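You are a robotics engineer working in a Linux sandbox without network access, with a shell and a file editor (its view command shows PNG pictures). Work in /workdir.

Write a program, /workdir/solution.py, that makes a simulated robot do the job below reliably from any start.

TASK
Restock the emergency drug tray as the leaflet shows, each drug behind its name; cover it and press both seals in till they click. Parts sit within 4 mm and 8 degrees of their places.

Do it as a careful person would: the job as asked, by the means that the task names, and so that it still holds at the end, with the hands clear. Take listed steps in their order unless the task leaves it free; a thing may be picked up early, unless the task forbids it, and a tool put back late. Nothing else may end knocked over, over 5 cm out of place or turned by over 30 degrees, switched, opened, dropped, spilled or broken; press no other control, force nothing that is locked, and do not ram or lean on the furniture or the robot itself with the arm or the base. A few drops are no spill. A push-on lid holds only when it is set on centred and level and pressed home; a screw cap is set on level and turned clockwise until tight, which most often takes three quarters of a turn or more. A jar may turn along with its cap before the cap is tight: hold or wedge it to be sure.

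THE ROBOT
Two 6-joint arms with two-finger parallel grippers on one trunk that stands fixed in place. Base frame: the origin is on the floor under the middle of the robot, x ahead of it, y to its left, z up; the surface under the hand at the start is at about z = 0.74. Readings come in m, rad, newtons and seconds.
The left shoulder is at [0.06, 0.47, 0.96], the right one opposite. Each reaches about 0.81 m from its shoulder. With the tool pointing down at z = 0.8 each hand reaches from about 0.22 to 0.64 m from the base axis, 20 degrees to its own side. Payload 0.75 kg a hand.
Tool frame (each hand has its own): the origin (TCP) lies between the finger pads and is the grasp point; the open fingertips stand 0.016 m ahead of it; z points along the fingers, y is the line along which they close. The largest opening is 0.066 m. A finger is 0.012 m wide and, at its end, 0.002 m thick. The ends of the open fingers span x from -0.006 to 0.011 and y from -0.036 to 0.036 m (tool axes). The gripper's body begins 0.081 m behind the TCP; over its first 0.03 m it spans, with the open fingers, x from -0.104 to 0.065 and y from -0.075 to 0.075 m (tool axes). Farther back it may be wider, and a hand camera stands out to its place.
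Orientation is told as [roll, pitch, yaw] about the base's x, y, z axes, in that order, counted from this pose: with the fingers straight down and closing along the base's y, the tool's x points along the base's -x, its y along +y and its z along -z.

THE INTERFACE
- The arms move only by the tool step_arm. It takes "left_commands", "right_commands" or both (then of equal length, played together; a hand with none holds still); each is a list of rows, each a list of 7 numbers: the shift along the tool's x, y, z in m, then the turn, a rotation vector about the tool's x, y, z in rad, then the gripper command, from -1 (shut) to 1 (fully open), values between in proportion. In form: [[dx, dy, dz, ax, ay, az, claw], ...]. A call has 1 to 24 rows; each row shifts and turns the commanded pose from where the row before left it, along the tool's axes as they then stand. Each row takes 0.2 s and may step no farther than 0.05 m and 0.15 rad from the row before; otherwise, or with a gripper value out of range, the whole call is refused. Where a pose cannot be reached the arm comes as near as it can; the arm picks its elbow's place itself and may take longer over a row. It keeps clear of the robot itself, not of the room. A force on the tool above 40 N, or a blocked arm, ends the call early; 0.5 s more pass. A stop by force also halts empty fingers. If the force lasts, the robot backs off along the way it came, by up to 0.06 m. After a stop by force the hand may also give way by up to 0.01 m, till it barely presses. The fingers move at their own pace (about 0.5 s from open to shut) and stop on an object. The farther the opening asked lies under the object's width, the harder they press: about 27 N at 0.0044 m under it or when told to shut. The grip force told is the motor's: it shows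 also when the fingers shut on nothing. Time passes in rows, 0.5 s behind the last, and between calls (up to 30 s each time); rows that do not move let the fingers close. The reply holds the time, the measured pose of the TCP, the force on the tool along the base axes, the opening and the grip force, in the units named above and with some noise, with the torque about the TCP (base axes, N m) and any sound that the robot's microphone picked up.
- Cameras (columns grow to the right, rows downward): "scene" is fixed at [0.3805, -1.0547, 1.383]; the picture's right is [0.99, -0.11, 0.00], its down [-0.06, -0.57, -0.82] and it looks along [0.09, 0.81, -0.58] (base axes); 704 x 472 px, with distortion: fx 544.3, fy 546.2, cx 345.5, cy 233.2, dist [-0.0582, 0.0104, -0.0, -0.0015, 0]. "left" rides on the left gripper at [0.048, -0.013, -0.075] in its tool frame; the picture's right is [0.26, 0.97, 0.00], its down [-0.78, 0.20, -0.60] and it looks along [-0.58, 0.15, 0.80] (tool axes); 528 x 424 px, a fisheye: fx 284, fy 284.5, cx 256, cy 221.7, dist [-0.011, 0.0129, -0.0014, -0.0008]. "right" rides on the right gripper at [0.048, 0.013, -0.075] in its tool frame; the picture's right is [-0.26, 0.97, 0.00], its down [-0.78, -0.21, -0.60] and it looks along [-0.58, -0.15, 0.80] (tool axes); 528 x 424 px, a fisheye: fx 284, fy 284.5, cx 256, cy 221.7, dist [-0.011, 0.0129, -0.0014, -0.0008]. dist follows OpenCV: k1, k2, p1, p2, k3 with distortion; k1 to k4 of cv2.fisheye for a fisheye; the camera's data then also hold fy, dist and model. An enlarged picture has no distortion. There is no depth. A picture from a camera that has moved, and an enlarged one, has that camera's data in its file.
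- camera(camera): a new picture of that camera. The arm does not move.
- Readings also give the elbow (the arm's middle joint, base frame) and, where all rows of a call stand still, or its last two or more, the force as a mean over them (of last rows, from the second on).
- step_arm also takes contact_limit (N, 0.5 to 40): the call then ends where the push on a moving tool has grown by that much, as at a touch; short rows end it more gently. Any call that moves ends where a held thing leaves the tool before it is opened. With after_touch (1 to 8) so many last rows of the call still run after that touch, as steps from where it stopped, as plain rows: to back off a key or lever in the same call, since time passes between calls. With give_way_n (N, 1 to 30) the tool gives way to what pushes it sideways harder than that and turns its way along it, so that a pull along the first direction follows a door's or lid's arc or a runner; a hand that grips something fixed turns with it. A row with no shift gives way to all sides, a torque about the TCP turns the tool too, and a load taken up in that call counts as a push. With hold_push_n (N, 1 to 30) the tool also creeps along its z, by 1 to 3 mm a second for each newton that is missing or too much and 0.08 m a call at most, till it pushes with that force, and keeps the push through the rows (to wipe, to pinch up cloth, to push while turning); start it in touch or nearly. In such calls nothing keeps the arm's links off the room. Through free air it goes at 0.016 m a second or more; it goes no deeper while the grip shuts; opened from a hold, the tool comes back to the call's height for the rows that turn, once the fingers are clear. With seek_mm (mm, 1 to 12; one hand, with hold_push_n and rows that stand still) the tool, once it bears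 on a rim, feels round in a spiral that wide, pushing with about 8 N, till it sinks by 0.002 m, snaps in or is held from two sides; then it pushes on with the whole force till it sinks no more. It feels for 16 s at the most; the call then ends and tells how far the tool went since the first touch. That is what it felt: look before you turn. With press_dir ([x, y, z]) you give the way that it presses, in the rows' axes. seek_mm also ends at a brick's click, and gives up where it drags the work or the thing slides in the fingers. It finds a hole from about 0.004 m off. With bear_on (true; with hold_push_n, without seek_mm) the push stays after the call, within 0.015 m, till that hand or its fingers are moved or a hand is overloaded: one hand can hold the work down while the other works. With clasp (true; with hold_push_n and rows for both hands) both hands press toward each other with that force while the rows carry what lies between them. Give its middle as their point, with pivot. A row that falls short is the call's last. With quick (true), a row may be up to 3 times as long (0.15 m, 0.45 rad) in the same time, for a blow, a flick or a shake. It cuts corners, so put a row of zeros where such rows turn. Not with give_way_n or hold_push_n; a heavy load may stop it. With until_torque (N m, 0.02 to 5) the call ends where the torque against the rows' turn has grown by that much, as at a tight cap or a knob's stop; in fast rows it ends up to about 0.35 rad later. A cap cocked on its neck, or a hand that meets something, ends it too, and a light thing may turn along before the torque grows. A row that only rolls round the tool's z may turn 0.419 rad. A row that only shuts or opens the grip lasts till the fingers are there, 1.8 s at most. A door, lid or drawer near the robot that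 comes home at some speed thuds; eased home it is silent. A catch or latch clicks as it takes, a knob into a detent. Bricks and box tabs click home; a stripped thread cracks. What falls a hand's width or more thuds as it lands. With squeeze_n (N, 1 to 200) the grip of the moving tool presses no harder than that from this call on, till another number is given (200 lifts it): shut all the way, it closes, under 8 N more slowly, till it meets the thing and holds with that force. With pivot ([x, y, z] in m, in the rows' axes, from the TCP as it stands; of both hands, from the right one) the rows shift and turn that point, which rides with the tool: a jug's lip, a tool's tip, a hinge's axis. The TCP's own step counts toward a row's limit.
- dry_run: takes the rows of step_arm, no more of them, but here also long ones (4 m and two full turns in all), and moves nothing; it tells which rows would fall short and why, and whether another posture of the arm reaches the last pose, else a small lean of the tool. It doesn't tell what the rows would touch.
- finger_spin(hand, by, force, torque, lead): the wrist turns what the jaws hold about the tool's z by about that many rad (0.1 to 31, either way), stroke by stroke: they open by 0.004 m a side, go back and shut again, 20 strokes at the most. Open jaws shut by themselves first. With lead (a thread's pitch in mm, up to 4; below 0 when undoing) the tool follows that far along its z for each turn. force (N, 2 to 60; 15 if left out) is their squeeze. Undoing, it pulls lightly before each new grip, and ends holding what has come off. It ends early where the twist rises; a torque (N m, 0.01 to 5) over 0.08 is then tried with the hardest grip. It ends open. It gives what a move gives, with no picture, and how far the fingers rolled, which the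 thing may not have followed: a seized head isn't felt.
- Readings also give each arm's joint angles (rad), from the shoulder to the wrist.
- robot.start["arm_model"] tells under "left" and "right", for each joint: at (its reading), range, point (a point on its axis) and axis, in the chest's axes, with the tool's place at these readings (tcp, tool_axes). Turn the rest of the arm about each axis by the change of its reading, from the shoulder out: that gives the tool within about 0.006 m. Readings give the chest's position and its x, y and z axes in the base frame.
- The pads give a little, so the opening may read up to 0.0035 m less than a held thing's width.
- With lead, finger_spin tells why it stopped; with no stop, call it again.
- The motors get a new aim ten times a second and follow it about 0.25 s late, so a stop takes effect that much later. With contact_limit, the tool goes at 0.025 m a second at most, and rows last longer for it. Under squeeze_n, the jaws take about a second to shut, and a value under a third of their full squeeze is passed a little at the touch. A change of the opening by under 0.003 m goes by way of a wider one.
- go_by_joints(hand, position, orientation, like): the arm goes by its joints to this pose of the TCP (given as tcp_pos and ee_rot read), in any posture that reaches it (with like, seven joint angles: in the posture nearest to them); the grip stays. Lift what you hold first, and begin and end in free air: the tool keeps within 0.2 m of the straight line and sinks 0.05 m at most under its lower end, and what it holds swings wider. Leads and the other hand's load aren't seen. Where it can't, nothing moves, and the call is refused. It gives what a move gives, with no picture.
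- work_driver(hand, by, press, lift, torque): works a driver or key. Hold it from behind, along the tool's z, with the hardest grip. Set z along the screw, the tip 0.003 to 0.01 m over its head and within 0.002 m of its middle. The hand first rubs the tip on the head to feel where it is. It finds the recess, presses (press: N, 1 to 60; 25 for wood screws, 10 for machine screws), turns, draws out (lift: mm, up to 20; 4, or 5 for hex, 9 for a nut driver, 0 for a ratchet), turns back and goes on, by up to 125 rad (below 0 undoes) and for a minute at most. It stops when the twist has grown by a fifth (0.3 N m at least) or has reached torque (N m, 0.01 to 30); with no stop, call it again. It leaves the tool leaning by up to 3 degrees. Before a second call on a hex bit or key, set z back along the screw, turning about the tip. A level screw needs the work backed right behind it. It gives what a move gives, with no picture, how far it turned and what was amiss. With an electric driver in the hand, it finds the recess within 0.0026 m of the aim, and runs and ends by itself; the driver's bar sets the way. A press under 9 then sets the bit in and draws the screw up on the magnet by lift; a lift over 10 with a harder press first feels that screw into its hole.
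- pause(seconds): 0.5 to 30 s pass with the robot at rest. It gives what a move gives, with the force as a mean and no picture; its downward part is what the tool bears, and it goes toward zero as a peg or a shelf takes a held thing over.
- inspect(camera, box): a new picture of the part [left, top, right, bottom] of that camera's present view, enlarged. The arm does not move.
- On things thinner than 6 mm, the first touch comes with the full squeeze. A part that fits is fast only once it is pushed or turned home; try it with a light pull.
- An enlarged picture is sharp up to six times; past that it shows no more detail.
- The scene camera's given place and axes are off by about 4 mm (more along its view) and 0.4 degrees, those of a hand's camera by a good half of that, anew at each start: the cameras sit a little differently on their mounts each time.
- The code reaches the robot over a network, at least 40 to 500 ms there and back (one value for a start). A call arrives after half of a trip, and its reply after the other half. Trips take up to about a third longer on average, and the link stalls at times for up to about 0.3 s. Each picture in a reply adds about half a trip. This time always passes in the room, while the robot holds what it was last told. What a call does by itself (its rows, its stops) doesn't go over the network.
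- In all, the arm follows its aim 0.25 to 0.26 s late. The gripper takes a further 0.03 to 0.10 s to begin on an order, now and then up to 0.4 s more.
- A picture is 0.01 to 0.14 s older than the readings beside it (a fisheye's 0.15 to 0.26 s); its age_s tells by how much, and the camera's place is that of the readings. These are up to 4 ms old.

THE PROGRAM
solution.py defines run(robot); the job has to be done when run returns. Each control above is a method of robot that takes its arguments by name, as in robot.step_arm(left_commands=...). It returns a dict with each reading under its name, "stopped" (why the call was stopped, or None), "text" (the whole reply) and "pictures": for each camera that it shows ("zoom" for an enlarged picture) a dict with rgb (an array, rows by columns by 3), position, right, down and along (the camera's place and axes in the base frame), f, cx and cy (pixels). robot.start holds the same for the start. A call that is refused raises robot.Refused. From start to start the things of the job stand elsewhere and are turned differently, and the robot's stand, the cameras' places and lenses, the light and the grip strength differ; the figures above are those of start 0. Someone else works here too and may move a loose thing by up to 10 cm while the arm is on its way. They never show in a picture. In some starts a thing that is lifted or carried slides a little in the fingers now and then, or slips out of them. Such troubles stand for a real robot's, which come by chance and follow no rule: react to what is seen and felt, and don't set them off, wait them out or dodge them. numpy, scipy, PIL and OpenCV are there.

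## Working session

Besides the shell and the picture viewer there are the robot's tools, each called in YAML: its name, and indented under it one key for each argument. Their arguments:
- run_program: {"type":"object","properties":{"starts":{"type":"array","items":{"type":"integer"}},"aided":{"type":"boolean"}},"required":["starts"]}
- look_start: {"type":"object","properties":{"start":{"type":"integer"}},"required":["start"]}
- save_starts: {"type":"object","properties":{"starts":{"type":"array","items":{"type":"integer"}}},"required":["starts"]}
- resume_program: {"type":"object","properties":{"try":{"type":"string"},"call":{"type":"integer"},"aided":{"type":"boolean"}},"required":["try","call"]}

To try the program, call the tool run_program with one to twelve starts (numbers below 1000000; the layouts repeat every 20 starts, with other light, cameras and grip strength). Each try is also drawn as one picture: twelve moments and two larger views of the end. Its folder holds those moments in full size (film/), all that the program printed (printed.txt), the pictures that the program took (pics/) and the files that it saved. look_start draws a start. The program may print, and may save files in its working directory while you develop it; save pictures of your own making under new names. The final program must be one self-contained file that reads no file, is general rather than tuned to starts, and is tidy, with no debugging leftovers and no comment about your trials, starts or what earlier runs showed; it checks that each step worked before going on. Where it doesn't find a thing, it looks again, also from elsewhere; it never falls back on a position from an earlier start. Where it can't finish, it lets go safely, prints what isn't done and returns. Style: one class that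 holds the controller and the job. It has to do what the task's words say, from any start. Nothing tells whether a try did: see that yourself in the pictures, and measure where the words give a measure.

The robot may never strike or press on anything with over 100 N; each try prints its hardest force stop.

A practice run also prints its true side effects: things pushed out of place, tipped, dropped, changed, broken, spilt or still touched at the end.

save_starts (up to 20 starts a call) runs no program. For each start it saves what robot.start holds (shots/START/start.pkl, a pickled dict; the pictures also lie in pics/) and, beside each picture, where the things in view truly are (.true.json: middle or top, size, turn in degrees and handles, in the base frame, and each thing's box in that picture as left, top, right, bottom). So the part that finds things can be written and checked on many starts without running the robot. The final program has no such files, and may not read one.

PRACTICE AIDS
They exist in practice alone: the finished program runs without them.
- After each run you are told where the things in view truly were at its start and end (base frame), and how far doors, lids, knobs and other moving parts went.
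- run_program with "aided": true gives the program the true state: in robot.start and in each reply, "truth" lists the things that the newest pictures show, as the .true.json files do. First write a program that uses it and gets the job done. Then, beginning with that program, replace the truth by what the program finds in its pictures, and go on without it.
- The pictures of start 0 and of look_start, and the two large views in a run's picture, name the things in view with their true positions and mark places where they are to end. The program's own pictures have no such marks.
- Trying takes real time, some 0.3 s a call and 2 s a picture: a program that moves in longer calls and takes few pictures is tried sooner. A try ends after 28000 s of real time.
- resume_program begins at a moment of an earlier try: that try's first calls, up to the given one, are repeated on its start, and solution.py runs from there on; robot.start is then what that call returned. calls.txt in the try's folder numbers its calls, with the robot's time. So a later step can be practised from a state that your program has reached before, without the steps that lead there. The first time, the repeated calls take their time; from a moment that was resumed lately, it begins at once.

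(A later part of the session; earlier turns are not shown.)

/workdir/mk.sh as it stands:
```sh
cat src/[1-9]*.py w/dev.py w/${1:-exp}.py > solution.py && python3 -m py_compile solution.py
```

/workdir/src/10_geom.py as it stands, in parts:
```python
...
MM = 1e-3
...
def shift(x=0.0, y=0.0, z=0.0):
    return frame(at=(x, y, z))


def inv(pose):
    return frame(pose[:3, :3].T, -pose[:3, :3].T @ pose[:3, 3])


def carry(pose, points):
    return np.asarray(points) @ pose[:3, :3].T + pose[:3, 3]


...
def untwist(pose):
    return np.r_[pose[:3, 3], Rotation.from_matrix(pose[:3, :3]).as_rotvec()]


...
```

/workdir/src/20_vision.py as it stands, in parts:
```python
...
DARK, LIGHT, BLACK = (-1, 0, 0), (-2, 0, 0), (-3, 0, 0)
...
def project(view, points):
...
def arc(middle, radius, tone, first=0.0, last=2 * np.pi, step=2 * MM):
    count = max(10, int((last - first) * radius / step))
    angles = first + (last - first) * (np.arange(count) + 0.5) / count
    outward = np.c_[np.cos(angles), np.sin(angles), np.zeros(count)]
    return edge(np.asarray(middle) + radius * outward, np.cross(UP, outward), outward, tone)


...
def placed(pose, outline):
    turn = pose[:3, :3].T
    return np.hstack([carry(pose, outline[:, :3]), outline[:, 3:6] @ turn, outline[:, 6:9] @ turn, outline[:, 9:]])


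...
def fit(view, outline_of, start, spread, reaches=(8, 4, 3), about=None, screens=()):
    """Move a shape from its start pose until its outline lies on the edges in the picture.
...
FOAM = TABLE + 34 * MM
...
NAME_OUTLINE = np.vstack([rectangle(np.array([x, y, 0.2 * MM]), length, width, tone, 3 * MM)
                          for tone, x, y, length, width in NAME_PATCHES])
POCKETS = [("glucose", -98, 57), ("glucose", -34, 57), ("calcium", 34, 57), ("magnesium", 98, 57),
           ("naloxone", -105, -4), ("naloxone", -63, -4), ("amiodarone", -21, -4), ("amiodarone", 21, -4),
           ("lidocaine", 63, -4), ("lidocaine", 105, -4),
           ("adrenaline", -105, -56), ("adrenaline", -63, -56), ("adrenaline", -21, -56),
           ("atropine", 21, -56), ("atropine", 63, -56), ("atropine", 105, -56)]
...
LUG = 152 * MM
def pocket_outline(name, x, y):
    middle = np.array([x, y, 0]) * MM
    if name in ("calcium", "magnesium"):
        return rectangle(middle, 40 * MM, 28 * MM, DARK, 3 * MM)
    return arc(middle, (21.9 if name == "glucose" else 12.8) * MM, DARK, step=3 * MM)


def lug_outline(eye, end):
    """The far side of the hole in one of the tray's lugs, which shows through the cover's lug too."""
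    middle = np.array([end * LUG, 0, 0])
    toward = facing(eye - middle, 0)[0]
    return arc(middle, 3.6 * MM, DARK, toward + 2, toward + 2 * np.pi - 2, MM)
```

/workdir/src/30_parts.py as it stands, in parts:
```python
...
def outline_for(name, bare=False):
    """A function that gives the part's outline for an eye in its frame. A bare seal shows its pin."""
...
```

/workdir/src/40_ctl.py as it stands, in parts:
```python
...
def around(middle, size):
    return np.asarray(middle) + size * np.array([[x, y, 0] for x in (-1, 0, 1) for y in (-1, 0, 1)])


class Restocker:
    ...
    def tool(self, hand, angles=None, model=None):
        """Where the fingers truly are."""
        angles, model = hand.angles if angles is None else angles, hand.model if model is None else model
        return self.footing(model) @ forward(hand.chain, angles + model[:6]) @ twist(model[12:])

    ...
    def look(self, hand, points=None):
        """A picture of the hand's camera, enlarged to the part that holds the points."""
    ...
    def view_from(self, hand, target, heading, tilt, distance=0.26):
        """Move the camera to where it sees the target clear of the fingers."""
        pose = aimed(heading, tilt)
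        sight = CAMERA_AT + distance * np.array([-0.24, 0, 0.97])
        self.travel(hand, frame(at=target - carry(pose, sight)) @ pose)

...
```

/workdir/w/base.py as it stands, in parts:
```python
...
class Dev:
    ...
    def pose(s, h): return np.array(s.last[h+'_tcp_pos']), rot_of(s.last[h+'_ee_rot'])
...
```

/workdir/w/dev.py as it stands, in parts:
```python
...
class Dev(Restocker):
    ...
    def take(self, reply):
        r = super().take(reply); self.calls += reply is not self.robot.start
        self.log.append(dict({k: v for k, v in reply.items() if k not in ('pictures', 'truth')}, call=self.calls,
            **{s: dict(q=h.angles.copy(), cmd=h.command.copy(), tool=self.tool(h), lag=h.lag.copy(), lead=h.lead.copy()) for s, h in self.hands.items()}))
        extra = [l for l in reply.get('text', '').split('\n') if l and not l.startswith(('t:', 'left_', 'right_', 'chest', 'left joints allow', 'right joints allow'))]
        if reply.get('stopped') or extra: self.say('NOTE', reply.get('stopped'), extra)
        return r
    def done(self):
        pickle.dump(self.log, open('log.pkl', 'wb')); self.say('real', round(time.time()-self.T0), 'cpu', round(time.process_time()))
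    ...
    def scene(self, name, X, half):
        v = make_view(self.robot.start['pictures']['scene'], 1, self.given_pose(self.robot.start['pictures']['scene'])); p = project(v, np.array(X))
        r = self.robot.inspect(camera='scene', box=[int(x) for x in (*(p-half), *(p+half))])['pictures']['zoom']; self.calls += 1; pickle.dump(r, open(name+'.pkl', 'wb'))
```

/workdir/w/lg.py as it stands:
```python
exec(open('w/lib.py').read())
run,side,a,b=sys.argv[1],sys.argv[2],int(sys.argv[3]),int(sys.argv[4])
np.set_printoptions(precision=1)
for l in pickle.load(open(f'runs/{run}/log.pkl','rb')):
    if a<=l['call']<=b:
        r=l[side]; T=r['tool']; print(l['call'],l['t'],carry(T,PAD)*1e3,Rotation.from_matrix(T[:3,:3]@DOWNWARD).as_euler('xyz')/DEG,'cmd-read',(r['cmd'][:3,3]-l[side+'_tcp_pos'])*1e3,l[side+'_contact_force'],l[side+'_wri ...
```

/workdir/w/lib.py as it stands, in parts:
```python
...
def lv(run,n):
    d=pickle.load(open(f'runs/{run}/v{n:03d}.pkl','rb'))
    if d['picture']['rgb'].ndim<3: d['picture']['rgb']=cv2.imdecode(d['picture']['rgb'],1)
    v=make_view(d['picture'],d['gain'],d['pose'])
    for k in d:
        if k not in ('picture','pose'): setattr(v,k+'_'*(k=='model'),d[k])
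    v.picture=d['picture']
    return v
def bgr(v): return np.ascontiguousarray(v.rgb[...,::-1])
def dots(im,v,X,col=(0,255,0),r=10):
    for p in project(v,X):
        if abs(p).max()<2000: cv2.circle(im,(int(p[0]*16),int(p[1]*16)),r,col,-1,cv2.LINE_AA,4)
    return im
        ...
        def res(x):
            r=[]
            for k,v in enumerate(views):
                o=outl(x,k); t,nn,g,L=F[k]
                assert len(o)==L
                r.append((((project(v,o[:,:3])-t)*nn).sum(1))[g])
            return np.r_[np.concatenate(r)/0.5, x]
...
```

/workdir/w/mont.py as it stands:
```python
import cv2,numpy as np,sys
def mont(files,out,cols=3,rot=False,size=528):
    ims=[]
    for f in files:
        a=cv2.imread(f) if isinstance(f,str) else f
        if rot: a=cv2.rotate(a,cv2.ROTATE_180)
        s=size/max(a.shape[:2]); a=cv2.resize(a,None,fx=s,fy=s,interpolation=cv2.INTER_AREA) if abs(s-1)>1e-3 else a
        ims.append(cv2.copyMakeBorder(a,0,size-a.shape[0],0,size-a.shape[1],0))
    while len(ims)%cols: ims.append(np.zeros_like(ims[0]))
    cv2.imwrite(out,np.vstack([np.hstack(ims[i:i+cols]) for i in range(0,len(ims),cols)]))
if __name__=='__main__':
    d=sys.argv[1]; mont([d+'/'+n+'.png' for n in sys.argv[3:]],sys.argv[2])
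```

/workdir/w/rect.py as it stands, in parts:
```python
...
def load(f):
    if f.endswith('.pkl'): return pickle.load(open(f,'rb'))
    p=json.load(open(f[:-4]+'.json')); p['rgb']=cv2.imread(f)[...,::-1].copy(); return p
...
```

View /workdir/runs/012_start1/film.png

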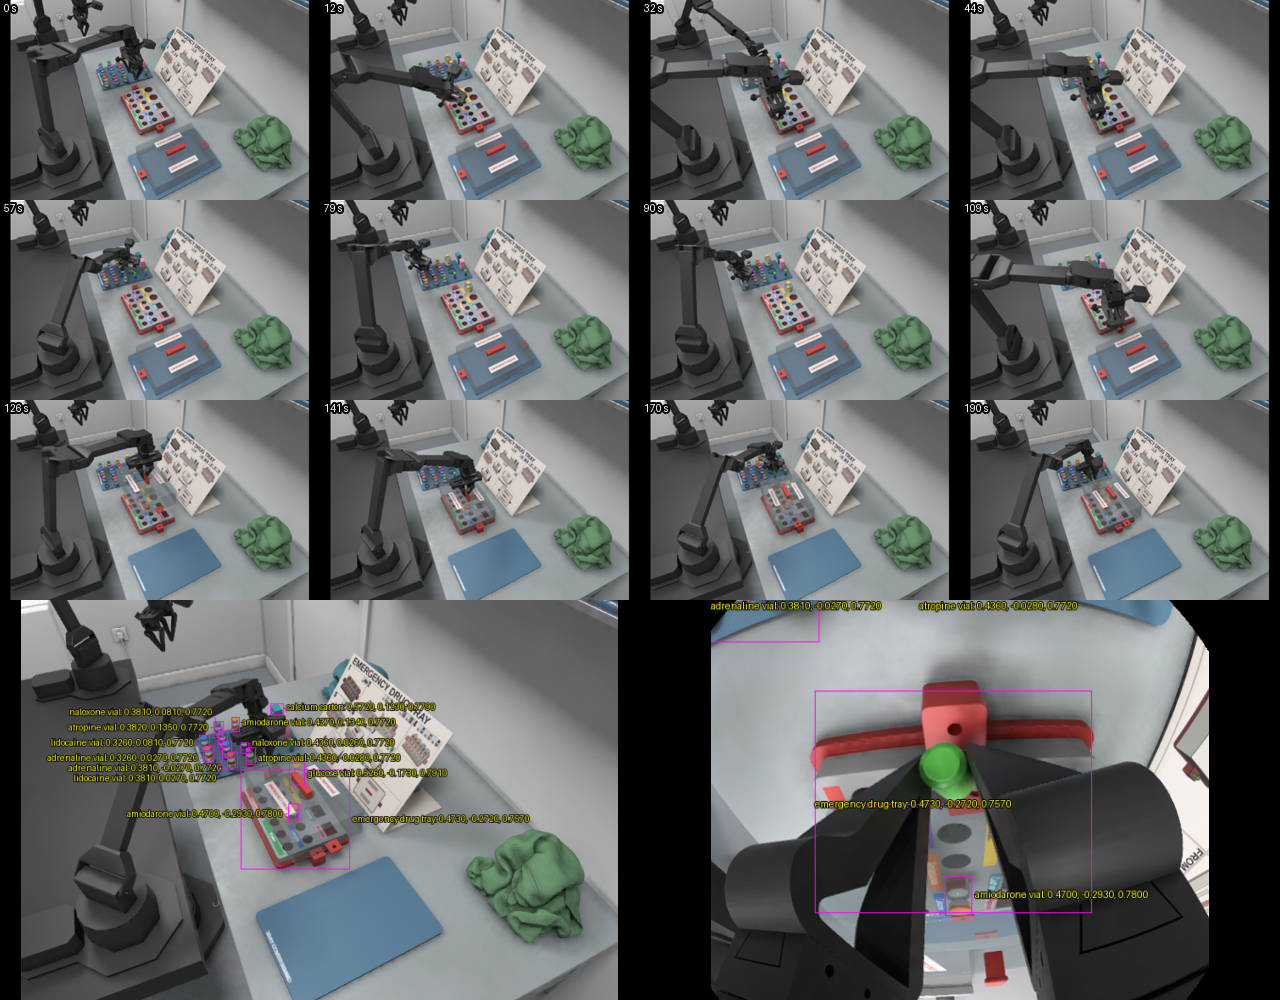

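```bash
cd /workdir; python3 w/lg.py 012_start1 right 80 90; python3 w/lg.py 012_start0 right 84 92; python3 - <<'E'
exec(open('w/lib.py').read())
ims=[]
for r in ('012_start1','012_start0'):
    p=pickle.load(open(f'runs/{r}/s1.pkl','rb')); ims.append(np.ascontiguousarray(np.asarray(p['rgb'])[...,::-1]))
cv2.imwrite('w/a.png',np.hstack(ims)); print(ims[0].shape)
E
```

```text
80 134.6 [ 472.7 -273.4  871.3] [ 1.  -5.4 93.6] cmd-read [-1.4  1.4 -3.7] [1.4, 0.6, 0.0] [-0.05, 0.09, -0.04] 0.0148 21.1 
81 136.4 [ 474.3 -273.7  871.4] [ 0.8 -5.6 93.6] cmd-read [-2.7  1.4 -3.5] [0.3, 0.0, -1.1] [-0.08, 0.09, -0.07] 0.0148 21.2 
82 138.2 [ 472.9 -274.9  871.6] [ 1.1 -5.4 93.5] cmd-read [-1.7  2.3 -3.4] [0.3, -0.8, -0.7] [-0.08, 0.07, -0.07] 0.0148 21.3 
83 139.5 [ 473.8 -273.4  857.7] [ 1.1 -5.6 93.6] cmd-read [-2.8  0.8 -3.6] [1.0, 0.0, -0.4] [-0.09, 0.04, -0.04] 0.0148 20.9 
84 140.9 [ 473.7 -272.9  844.2] [ 0.8 -5.8 93.8] cmd-read [ -2.8   0.2 -12.1] [-0.2, -2.1, 15.1] [-0.16, 0.25, -0.07] 0.0148 21.3 
85 141.9 [ 473.6 -273.3  837.4] [ 0.7 -5.8 93.7] cmd-read [-2.7  0.7 -5.2] [2.3, 0.8, 4.3] [-0.02, 0.06, -0.07] 0.0228 0.1 
86 143.6 [ 472.3 -273.1  878.8] [ 1.2 -5.7 94. ] cmd-read [ 4.1  2.7 15.1] [3.0, 0.8, -5.6] [-0.04, 0.07, 0.07] 0.0228 0.1 
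88 147.0 [ 357.6 -497.5 1006.5] [ 0.6 -5.9  0.4] cmd-read [-1.8 -3.1  1.7] [5.0, -1.1, 0.8] [0.0, -0.06, 0.08] 0.0228 0.0 
89 149.2 [ 356.9 -497.6 1006.9] [ 0.5 -5.8  0.3] cmd-read [-1.1 -3.   1.3] [5.3, -1.0, 0.9] [0.0, -0.11, 0.09] 0.0228 0.0 
84 138.8 [ 498.2 -253.2  873. ] [ 0.8 -6.  82.3] cmd-read [-1.4  1.2 -2.4] [1.2, 0.0, 1.2] [0.02, 0.14, -0.06] 0.015 26.2 
85 140.6 [ 499.7 -254.4  872.5] [ 0.7 -5.7 82.6] cmd-read [-2.8  1.9 -2.1] [0.8, 0.5, 0.7] [-0.04, 0.08, -0.02] 0.015 26.7 
86 142.3 [ 498.3 -253.   873. ] [ 0.5 -5.5 82.3] cmd-read [-1.8  0.5 -2.5] [0.2, 0.6, 0.0] [-0.06, 0.12, 0.0] 0.015 27.0 
87 143.5 [ 497.9 -253.3  858.3] [ 0.6 -5.4 82.7] cmd-read [-1.5  0.7 -1.7] [1.1, 0.5, -0.3] [-0.12, 0.1, -0.11] 0.015 26.7 
88 144.9 [ 499.7 -253.3  844.5] [ 0.4 -5.9 82.5] cmd-read [ -3.4   0.8 -10.1] [-0.2, -1.8, 14.5] [-0.3, 0.36, 0.04] 0.015 27.1 
89 146.2 [ 499.8 -252.3  837.8] [ 0.6 -5.9 82.6] cmd-read [-3.6 -0.1 -3.4] [-0.6, -1.0, 2.5] [-0.08, 0.1, -0.03] 0.0229 0.0 
90 147.6 [ 500.2 -251.7  881.5] [ 0.6 -5.9 82.8] cmd-read [ 2.3  2.4 12.9] [0.4, 0.1, -4.2] [0.1, -0.05, 0.05] 0.0229 0.0 
92 150.5 [ 360.7 -501.4 1003.9] [ 0.7 -5.6  0.1] cmd-read [-4.6  0.3  3.3] [4.1, -0.7, 0.0] [0.04, -0.07, 0.05] 0.0229 0.0 
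(474, 704, 3)
```

View /workdir/w/a.png

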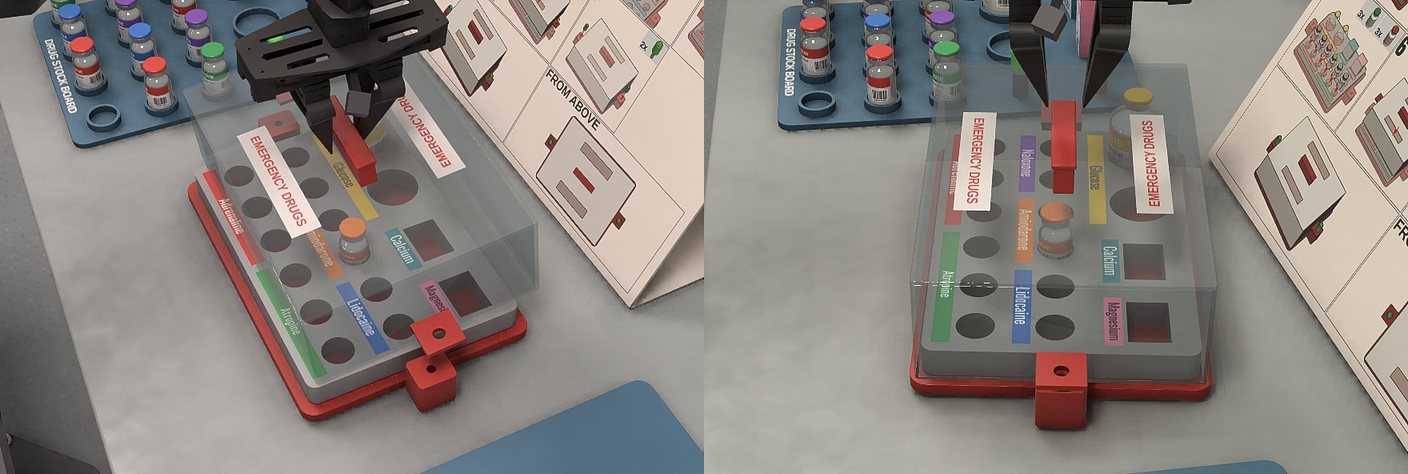

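View /workdir/runs/012_start1/film/09_141s.png

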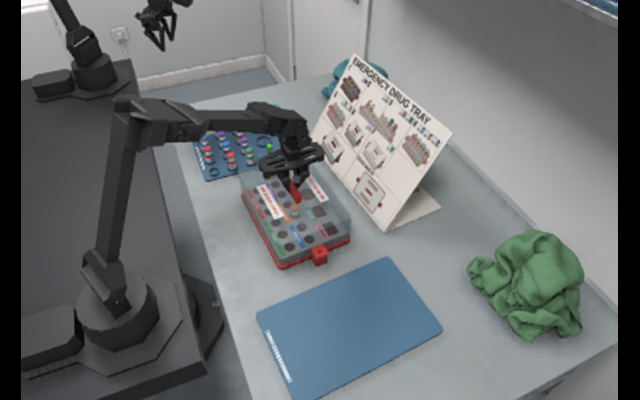

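```bash
cd /workdir; sed -n '82,90p' runs/012_start1/calls.txt | cut -c1-700; cat runs/012_start1/printed.txt | head -30
```

```text
82 138.2 s step_arm
83 139.5 s step_arm
84 140.9 s step_arm
85 141.9 s step_arm
86 143.6 s step_arm
87 143.7 s inspect
88 147.0 s step_arm
89 149.2 s step_arm
90 149.4 s inspect
```

```bash
cd /workdir; cat > solution.py <<'E'
import numpy as np, pickle, cv2
def run(robot):
    ims=[]
    def shot():
        r=robot.inspect(camera='scene',box=[300,170,440,290])['pictures']['zoom']; ims.append(np.asarray(r['rgb']))
        r=robot.camera(camera='right')['pictures']['right']; ims.append(np.asarray(r['rgb']))
    def st(rows):
        r=robot.step_arm(right_commands=rows); print(r['t'],r['right_tcp_pos'],r['right_ee_rot'],r['right_contact_force'],r['right_opening'],r['right_finger_force'],[l for l in r['text'].split('\n') if not l.startswith(('t:','left','right','chest'))])
    c=-0.31
    shot(); st([[0]*6+[c]]); shot()
    st([[0.002,0,-0.0205,0,0,0,c]]*3); shot()
    pickle.dump(ims,open('ims.pkl','wb'))
E
```

```text
(no output)
```

resume_program:
  try: "012_start1"
  call: 84

```text
start 1: the program ran to its end; ended at 144 s after 8 calls; force stops 0; side effects: crash cover is still touched; picture: runs/013_start1/film.png
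truly, at the start (base frame, m): emergency drug tray middle [0.475, -0.274, 0.757], turned -87.0 degrees; adrenaline vial middle [0.383, -0.026, 0.772], turned -115.0 degrees; adrenaline vial middle [0.328, 0.028, 0.772], turned -78.0 degrees; adrenaline vial middle [0.438, 0.082, 0.772], turned -91.0 degrees; atropine vial middle [0.383, 0.136, 0.772], turned -104.0 degrees; atropine vial middle [0.438, -0.026, 0.772], turned -67.0 degrees; atropine vial middle [0.328, 0.136, 0.772], turned -80.0 degrees; naloxone vial middle [0.383, 0.082, 0.772], turned -93.0 degrees; naloxone vial middle [0.438, 0.028, 0.772], turned -106.0 degrees; amiodarone vial middle [0.328, -0.026, 0.772], turned -69.0 degrees; amiodarone vial middle [0.438, 0.136, 0.772], turned -82.0 degrees; lidocaine vial middle [0.328, 0.082, 0.772], turned -95.0 degrees; lidocaine vial middle [0.383, 0.028, 0.772], turned -108.0 degrees; glucose vial middle [0.503, 0.127, 0.782], turned -98.0 degrees; calcium carton middle [0.573, 0.125, 0.779], turned -85.0 degrees; glucose vial middle [0.503, 0.052, 0.782], turned -78.0 degrees
truly, at the end (base frame, m): emergency drug tray middle [0.475, -0.274, 0.757], turned -87.0 degrees; adrenaline vial middle [0.381, -0.028, 0.772], turned -115.0 degrees; adrenaline vial middle [0.326, 0.027, 0.772], turned -79.0 degrees; adrenaline vial middle [0.436, 0.08, 0.772], turned -92.0 degrees; atropine vial middle [0.382, 0.134, 0.772], turned -105.0 degrees; atropine vial middle [0.436, -0.028, 0.772], turned -67.0 degrees; atropine vial middle [0.327, 0.135, 0.772], turned -81.0 degrees; naloxone vial middle [0.381, 0.08, 0.772], turned -94.0 degrees; naloxone vial middle [0.436, 0.026, 0.772], turned -106.0 degrees; amiodarone vial middle [0.473, -0.295,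 0.78], turned -66.0 degrees; amiodarone vial middle [0.437, 0.134, 0.772], turned -83.0 degrees; lidocaine vial middle [0.326, 0.081, 0.772], turned -96.0 degrees; lidocaine vial middle [0.381, 0.026, 0.772], turned -109.0 degrees; glucose vial middle [0.502, 0.124, 0.782], turned -98.0 degrees; calcium carton middle [0.572, 0.122, 0.779], turned -85.0 degrees; glucose vial middle [0.527, -0.172, 0.79], turned -73.0 degrees
141.9 [0.476, -0.271, 0.8518] [0.05, -0.133, 1.473] [0.4, 0.6, 2.1] 0.0224 0.1 []
143.5 [0.4699, -0.284, 0.891] [0.091, -0.112, 1.478] [-0.1, 1.6, -7.8] 0.0224 0.0 []
```

```bash
cd /workdir; python3 - <<'E'
exec(open('w/lib.py').read())
ims=pickle.load(open('runs/013_start1/ims.pkl','rb'))
print([i.shape for i in ims])
H=420
r=[cv2.resize(i,(int(i.shape[1]*H/i.shape[0]),H))[...,::-1] for i in ims]
a=np.hstack(r[0::2]); b=np.hstack(r[1::2]); W=max(a.shape[1],b.shape[1])
cv2.imwrite('w/a.png',np.vstack([np.pad(x,((0,0),(0,W-x.shape[1]),(0,0))) for x in (a,b)]))
E
```

```text
[(474, 704, 3), (424, 528, 3), (474, 704, 3), (424, 528, 3), (474, 704, 3), (424, 528, 3)]
```

View /workdir/w/a.png

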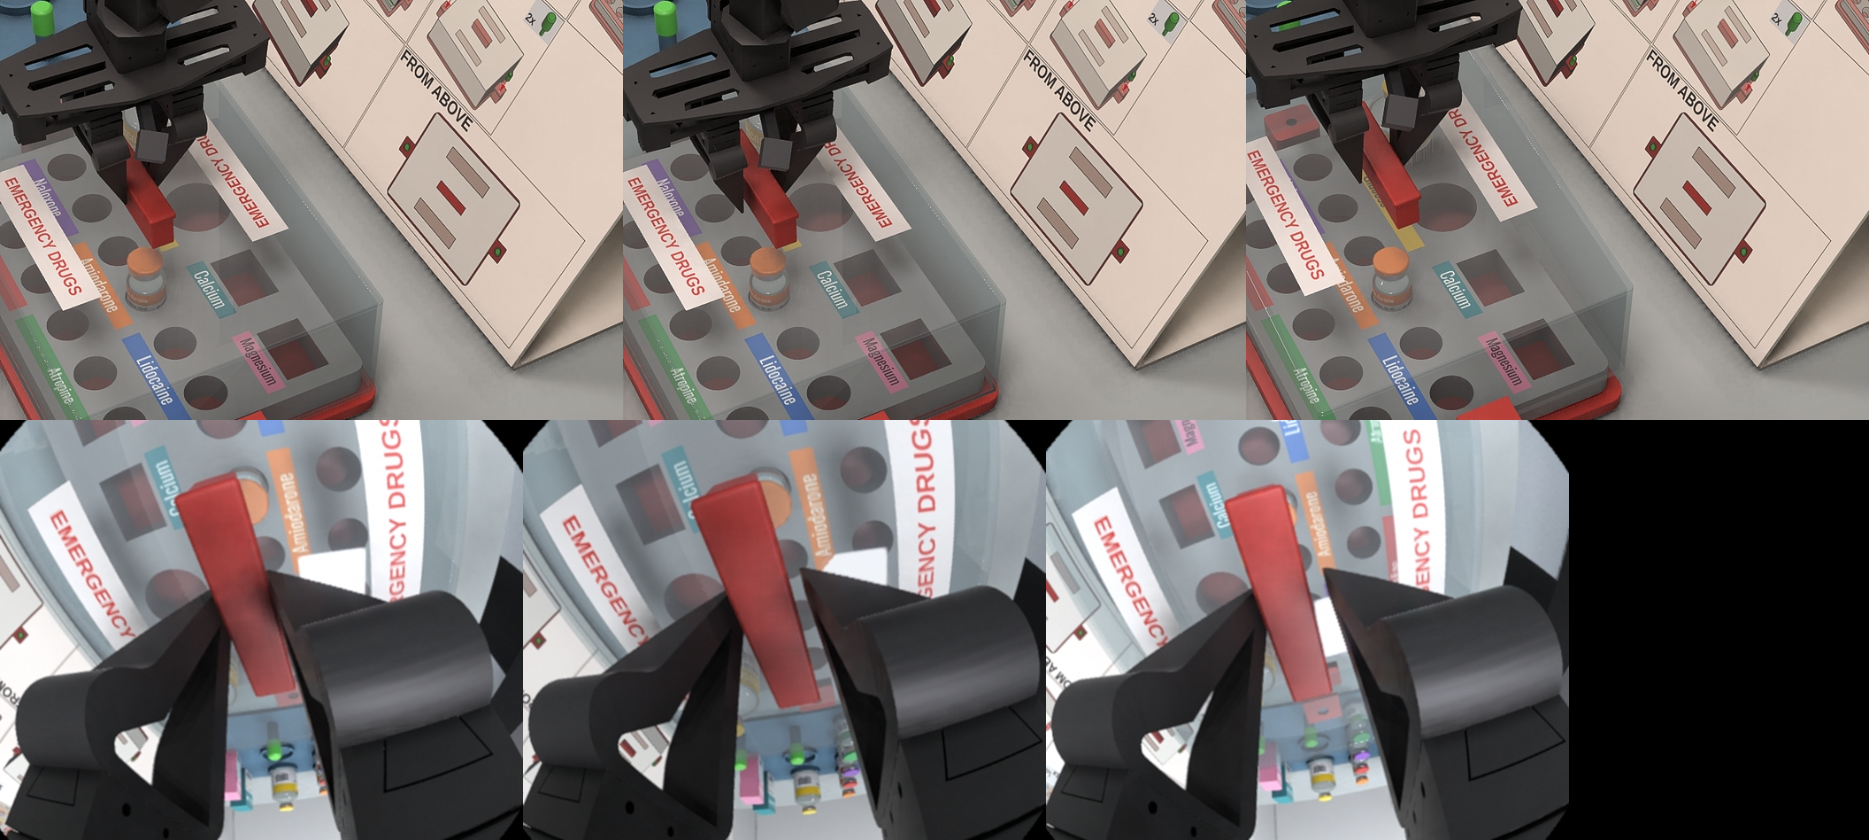

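```bash
cd /workdir; cat > w/res.py <<'E'
# usage: python3 w/res.py RUN CALL SCRIPT : solution.py that resumes with the controller's state of that call
import sys,pickle,base64,glob,zlib
run,call,script=sys.argv[1],int(sys.argv[2]),sys.argv[3]
log=pickle.load(open(f'runs/{run}/log.pkl','rb'))
st=[l for l in log if l['call']<=call and 'snap' in l][-1]
print('state of call',st['call'])
blob=base64.b64encode(zlib.compress(pickle.dumps(dict(snap=st['snap'],start=pickle.load(open(f'runs/{run}/start.pkl','rb')))))).decode()
open('solution.py','w').write(''.join(open(f).read() for f in sorted(glob.glob('src/[1-9]*.py')))+open('w/dev.py').read()+f'\nBLOB="{blob}"\n'+open(f'w/{script}.py').read())
E
python3 - <<'E'
exec(open('w/lib.py').read())
import base64,zlib
log=pickle.load(open('runs/012_start0/log.pkl','rb')); l=[x for x in log if x['call']==111][0]
L=pickle.load(open('runs/012_start0/v026.pkl','rb')); R=pickle.load(open('runs/012_start0/v021.pkl','rb'))
st=pickle.load(open('shots/0/start.pkl','rb'))
for k in st['pictures']: st['pictures'][k]['rgb']=st['pictures'][k]['rgb'][::1]
S=dict(l={s:l[s] for s in('left','right')},L={k:L[k] for k in('model','mount','hold','gain','tray')},R={k:R[k] for k in('model','mount','gain')},start=st)
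blob=base64.b64encode(zlib.compress(pickle.dumps(S))).decode()
open('w/tmp.py','w').write(f'BLOB="{blob}"\n'+'''
import base64,zlib
def run(robot):
    S=pickle.loads(zlib.decompress(base64.b64decode(BLOB))); now=robot.start
    class Rb:
        start=S['start']
        def __getattr__(s,k): return getattr(robot,k)
    d=Dev(Rb())
    for h,k in((d.left,'L'),(d.right,'R')):
        h.model,h.mount,h.gain=S[k]['model'],S[k]['mount'],S[k]['gain']; q=S['l'][h.side]; h.command,h.lag,h.lead=q['cmd'],q['lag'],q['lead']
    d.take(now); d.tray=S['L']['tray']; d.left.parked=True; d.left.opening=0; d.ceiling=FOAM+.105; d.right.opening=.0229
    try:
        X=carry(d.tray,[-LUG,0,.012])
        d.look(d.left,around(X,.03))
        for hd,t in((0.5,0.45),(0.15,0.6)):
            d.view_from(d.right,X,hd,t,0.25); d.look(d.right,around(X,.03))
        d.scene('s',X,20)
    except Exception: traceback.print_exc(file=d.out)
    finally: d.done()
''')
E
sh mk.sh tmp; ls -la solution.py
```

```text
-rw-r--r-- 1 agent agent 1916263 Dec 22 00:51 solution.py
```

resume_program:
  try: "012_start0"
  call: 111

```text
start 0: the program ran to its end; ended at 189 s after 6 calls; force stops 0; side effects: crash seal1 is still touched; picture: runs/014_start0/film.png
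truly, at the start (base frame, m): emergency drug tray middle [0.503, -0.254, 0.757], turned -98.0 degrees; adrenaline vial middle [0.383, -0.026, 0.772], turned -115.0 degrees; adrenaline vial middle [0.328, 0.028, 0.772], turned -78.0 degrees; adrenaline vial middle [0.438, 0.082, 0.772], turned -91.0 degrees; atropine vial middle [0.383, 0.136, 0.772], turned -104.0 degrees; atropine vial middle [0.438, -0.026, 0.772], turned -67.0 degrees; atropine vial middle [0.328, 0.136, 0.772], turned -80.0 degrees; naloxone vial middle [0.383, 0.082, 0.772], turned -93.0 degrees; naloxone vial middle [0.438, 0.028, 0.772], turned -106.0 degrees; amiodarone vial middle [0.328, -0.026, 0.772], turned -69.0 degrees; amiodarone vial middle [0.438, 0.136, 0.772], turned -82.0 degrees; lidocaine vial middle [0.328, 0.082, 0.772], turned -95.0 degrees; lidocaine vial middle [0.383, 0.028, 0.772], turned -108.0 degrees; glucose vial middle [0.503, 0.127, 0.782], turned -98.0 degrees; calcium carton middle [0.573, 0.125, 0.779], turned -85.0 degrees; glucose vial middle [0.503, 0.052, 0.782], turned -78.0 degrees
truly, at the end (base frame, m): emergency drug tray middle [0.503, -0.254, 0.757], turned -98.0 degrees; adrenaline vial middle [0.383, -0.026, 0.772], turned -115.0 degrees; adrenaline vial middle [0.328, 0.028, 0.772], turned -78.0 degrees; adrenaline vial middle [0.438, 0.082, 0.772], turned -91.0 degrees; atropine vial middle [0.383, 0.136, 0.772], turned -104.0 degrees; atropine vial middle [0.438, -0.026, 0.772], turned -67.0 degrees; atropine vial middle [0.328, 0.136, 0.772], turned -80.0 degrees; naloxone vial middle [0.383, 0.082, 0.772], turned -93.0 degrees; naloxone vial middle [0.438, 0.028, 0.772], turned -106.0 degrees; amiodarone vial middle [0.496, -0.274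, 0.78], turned -76.0 degrees; amiodarone vial middle [0.438, 0.136, 0.772], turned -82.0 degrees; lidocaine vial middle [0.328, 0.082, 0.772], turned -95.0 degrees; lidocaine vial middle [0.383, 0.028, 0.772], turned -108.0 degrees; glucose vial middle [0.503, 0.127, 0.782], turned -98.0 degrees; calcium carton middle [0.573, 0.125, 0.779], turned -85.0 degrees; glucose vial middle [0.572, -0.164, 0.79], turned -85.0 degrees
```

```bash
cd /workdir; cat runs/014_start0/out.txt; python3 - <<'E'
exec(open('w/lib.py').read())
V=[lv('014_start0',n) for n in (1,2,3)]
L=V[0]; old=lv('012_start0',26)
ims=[]
for v in V:
    im=bgr(v).copy(); P=L.tool@old.hold
    o=placed(P,outline_for('seal',True)(carry(inv(P),v.pose[:3,3]))); dots(im,v,o[:,:3],(255,0,255))
    for r,z in ((3.6,0),(5,4)):
        dots(im,v,carry(old.tray,arc([-LUG,0,z*MM],r*MM,DARK,step=MM)[:,:3]),(255,255,0))
    ims.append(cv2.resize(im,(640,640)))
s=pickle.load(open('runs/014_start0/s.pkl','rb')); ims.append(cv2.resize(np.asarray(s['rgb'])[...,::-1],(640,640)))
cv2.imwrite('w/a.png',np.vstack([np.hstack(ims[:2]),np.hstack(ims[2:])]))
E
```

```text
[  7 t189 v3] real 212 cpu 1
```

View /workdir/w/a.png

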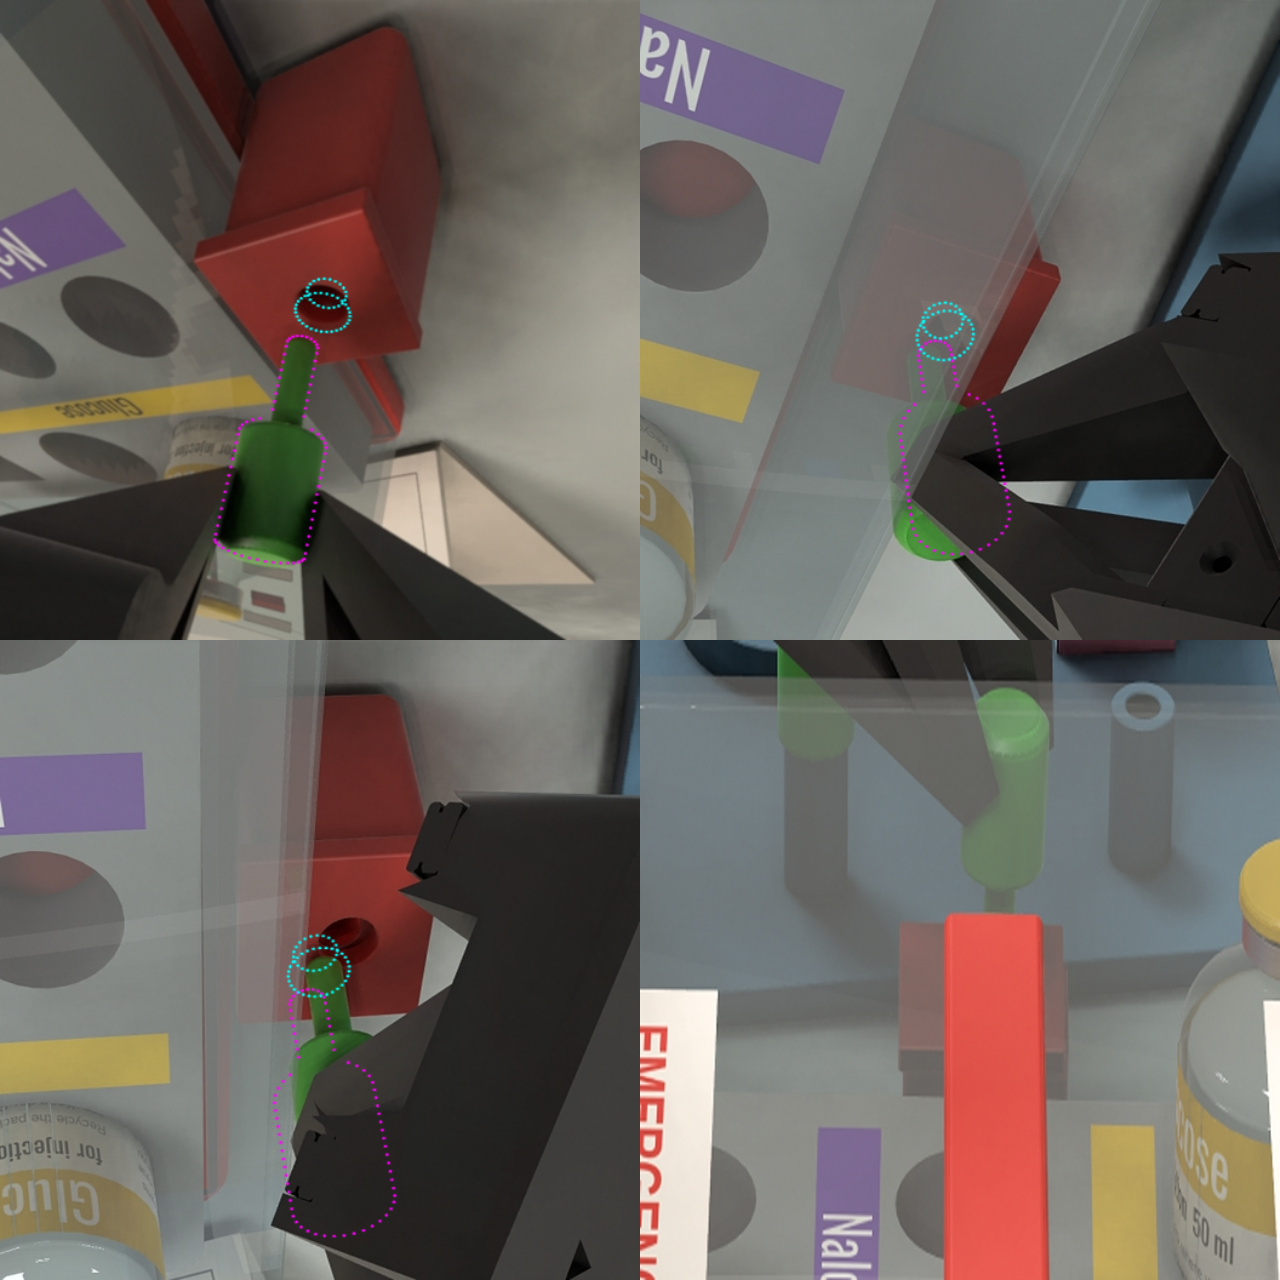

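```bash
cd /workdir; python3 - <<'E'
exec(open('w/lib.py').read())
L=lv('014_start0',1); old=lv('012_start0',26)
log=pickle.load(open('runs/012_start0/log.pkl','rb'))
for l in log[-5:]: print(l['call'],carry(inv(old.tray)@l['left']['tool']@old.hold,[0,0,-.02])*1e3,l['left_tcp_pos'],l['left_ee_rot'])
print(carry(inv(old.tray)@L.tool@old.hold,[0,0,-.02])*1e3, L.state['left_tcp_pos'],L.state['left_ee_rot'])
print(untwist(old.hold)*1e3, untwist(lv('012_start0',25).hold)*1e3)
import types
for v in (lv('012_start0',25),old,L):
    o=np.vstack([NAME_OUTLINE]+[pocket_outline(*p) for p in POCKETS]+[lug_outline(carry(inv(old.tray),v.pose[:3,3]),-1)])
    f=fit(v,lambda e:o,old.tray,[4,4,2,.5,.5,1.5],(10,6,4,3),about=old.tray@shift(-.13)); print(f.count,f.share,carry(inv(old.tray)@f.pose,[-LUG,0,0])*1e3, f.doubt*1e3)
    f=fit(v,outline_for('seal',True),v.tool@old.hold,[3,3,3,3,3,.01],(10,6,4,3)); print('   seal',f.count,f.share,carry(inv(v.tool@old.hold)@f.pose,[0,0,-.02])*1e3,f.doubt*1e3)
cv2.imwrite('w/a.png',np.hstack([cv2.resize(dots(bgr(v).copy(),v,carry(old.tray,arc([-LUG,0,0],3.6*MM,DARK,step=MM)[:,:3]),(255,255,0)),(640,640)) for v in (lv('012_start0',25),old)]))
E
```

```text
106 [-152.65    0.46  108.06] [0.525, -0.0938, 0.935] [-0.1, -0.866, -1.056]
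108 [-150.54    1.6    18.68] [0.5251, -0.0974, 0.8432] [-0.14, -0.829, -0.684]
110 [-154.85   -1.12    4.86] [0.5238, -0.0941, 0.8294] [-0.131, -0.799, -0.692]
111 [-151.7    -0.09    5.64] [0.5242, -0.0971, 0.8302] [-0.133, -0.806, -0.693]
112 [-147.29    3.99    5.13] [0.5271, -0.1009, 0.8297] [-0.14, -0.831, -0.688]
[-149.22   -0.11    9.02] [0.5245, -0.0991, 0.8332] [-0.127, -0.82, -0.698]
[   14.26    -0.27    19.94  1580.17 -1866.57  -646.95] [   14.15     0.08    22.94  1558.81 -1849.15  -679.06]
508 0.736231884057971 [-151.99    0.     -0.5 ] [0.26 0.12 0.34 2.17 1.5  0.82]
   seal 52 0.8253968253968254 [ -0.05  -0.11 -19.91] [0.04 0.23 0.12 6.53 3.44 0.17]
341 0.8399014778325123 [-152.14   -0.33   -0.27] [0.22 0.12 0.16 1.74 0.86 0.93]
   seal 53 0.8412698412698413 [  0.    -0.14 -19.92] [0.04 0.17 0.08 6.04 3.01 0.17]
191 0.809322033898305 [-151.49   -0.53   -0.27] [0.2  0.14 0.16 1.75 0.87 0.94]
   seal 39 0.6610169491525424 [  0.27   4.87 -19.88] [ 0.03  0.25  0.08 15.9   2.43  0.17]
```

View /workdir/w/a.png

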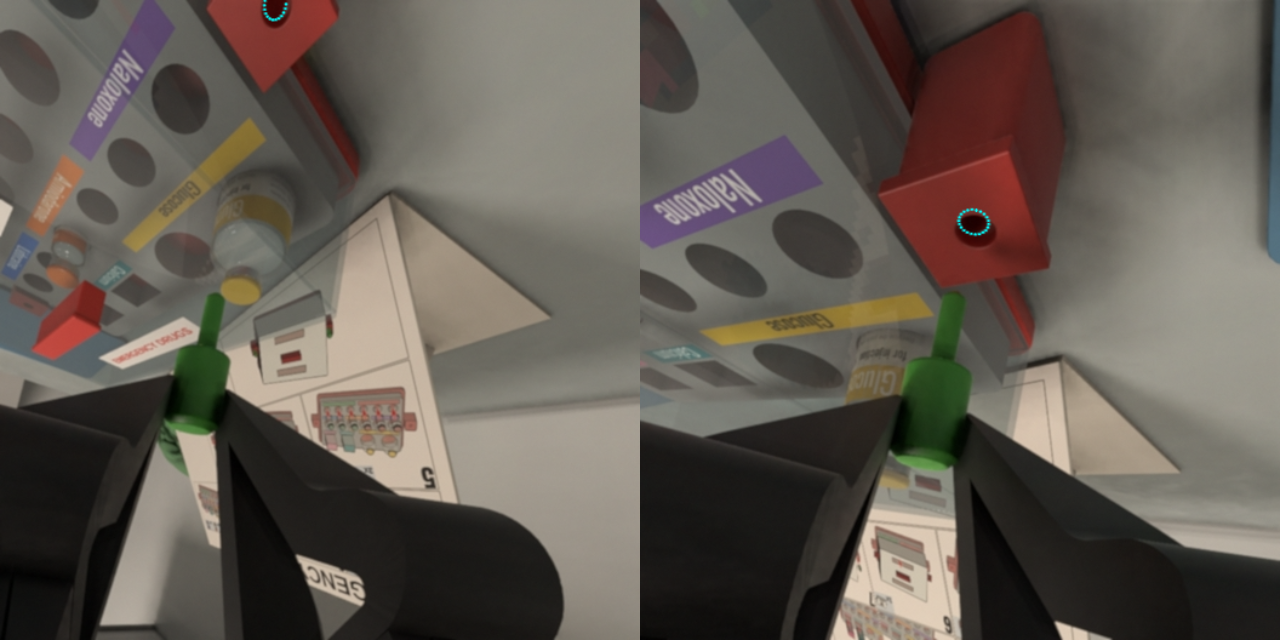

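```bash
cd /workdir; python3 - <<'E'
exec(open('w/lib.py').read())
ims=[]
for v,hold in ((lv('014_start0',1),lv('012_start0',26).hold),(lv('012_start0',26),None),(lv('012_start1',26),None),(lv('012_start1',24),'x')):
    if isinstance(hold,str): P=[p for n,p in v.loose if n=='seal' and p[0,3]<.53][0]
    else: P=v.tool@(v.hold if hold is None else hold)
    c=project(v,carry(P,[0,0,.002])); s=np.linalg.norm(project(v,carry(P,[0,0,.022]))-project(v,carry(P,[0,0,-.02]))); h=max(s*.62,40)
    M=np.array([[450/h,0,450-c[0]*450/h],[0,450/h,450-c[1]*450/h]]); im=cv2.warpAffine(bgr(v),M,(900,900),flags=cv2.INTER_CUBIC)
    ims.append(np.clip(im[:,200:700].astype(float)*1.6,0,255).astype(np.uint8)); print(v.rgb.shape,v.focal,s)
cv2.imwrite('w/a.png',np.hstack(ims))
E
```

```text
(528, 528, 3) [456. 456.] 185.45015777433386
(528, 528, 3) [354.4 354.4] 144.1305612175965
(528, 528, 3) [413. 413.] 114.94842789703614
(528, 528, 3) [415.1 415.1] 45.05324498009037
```

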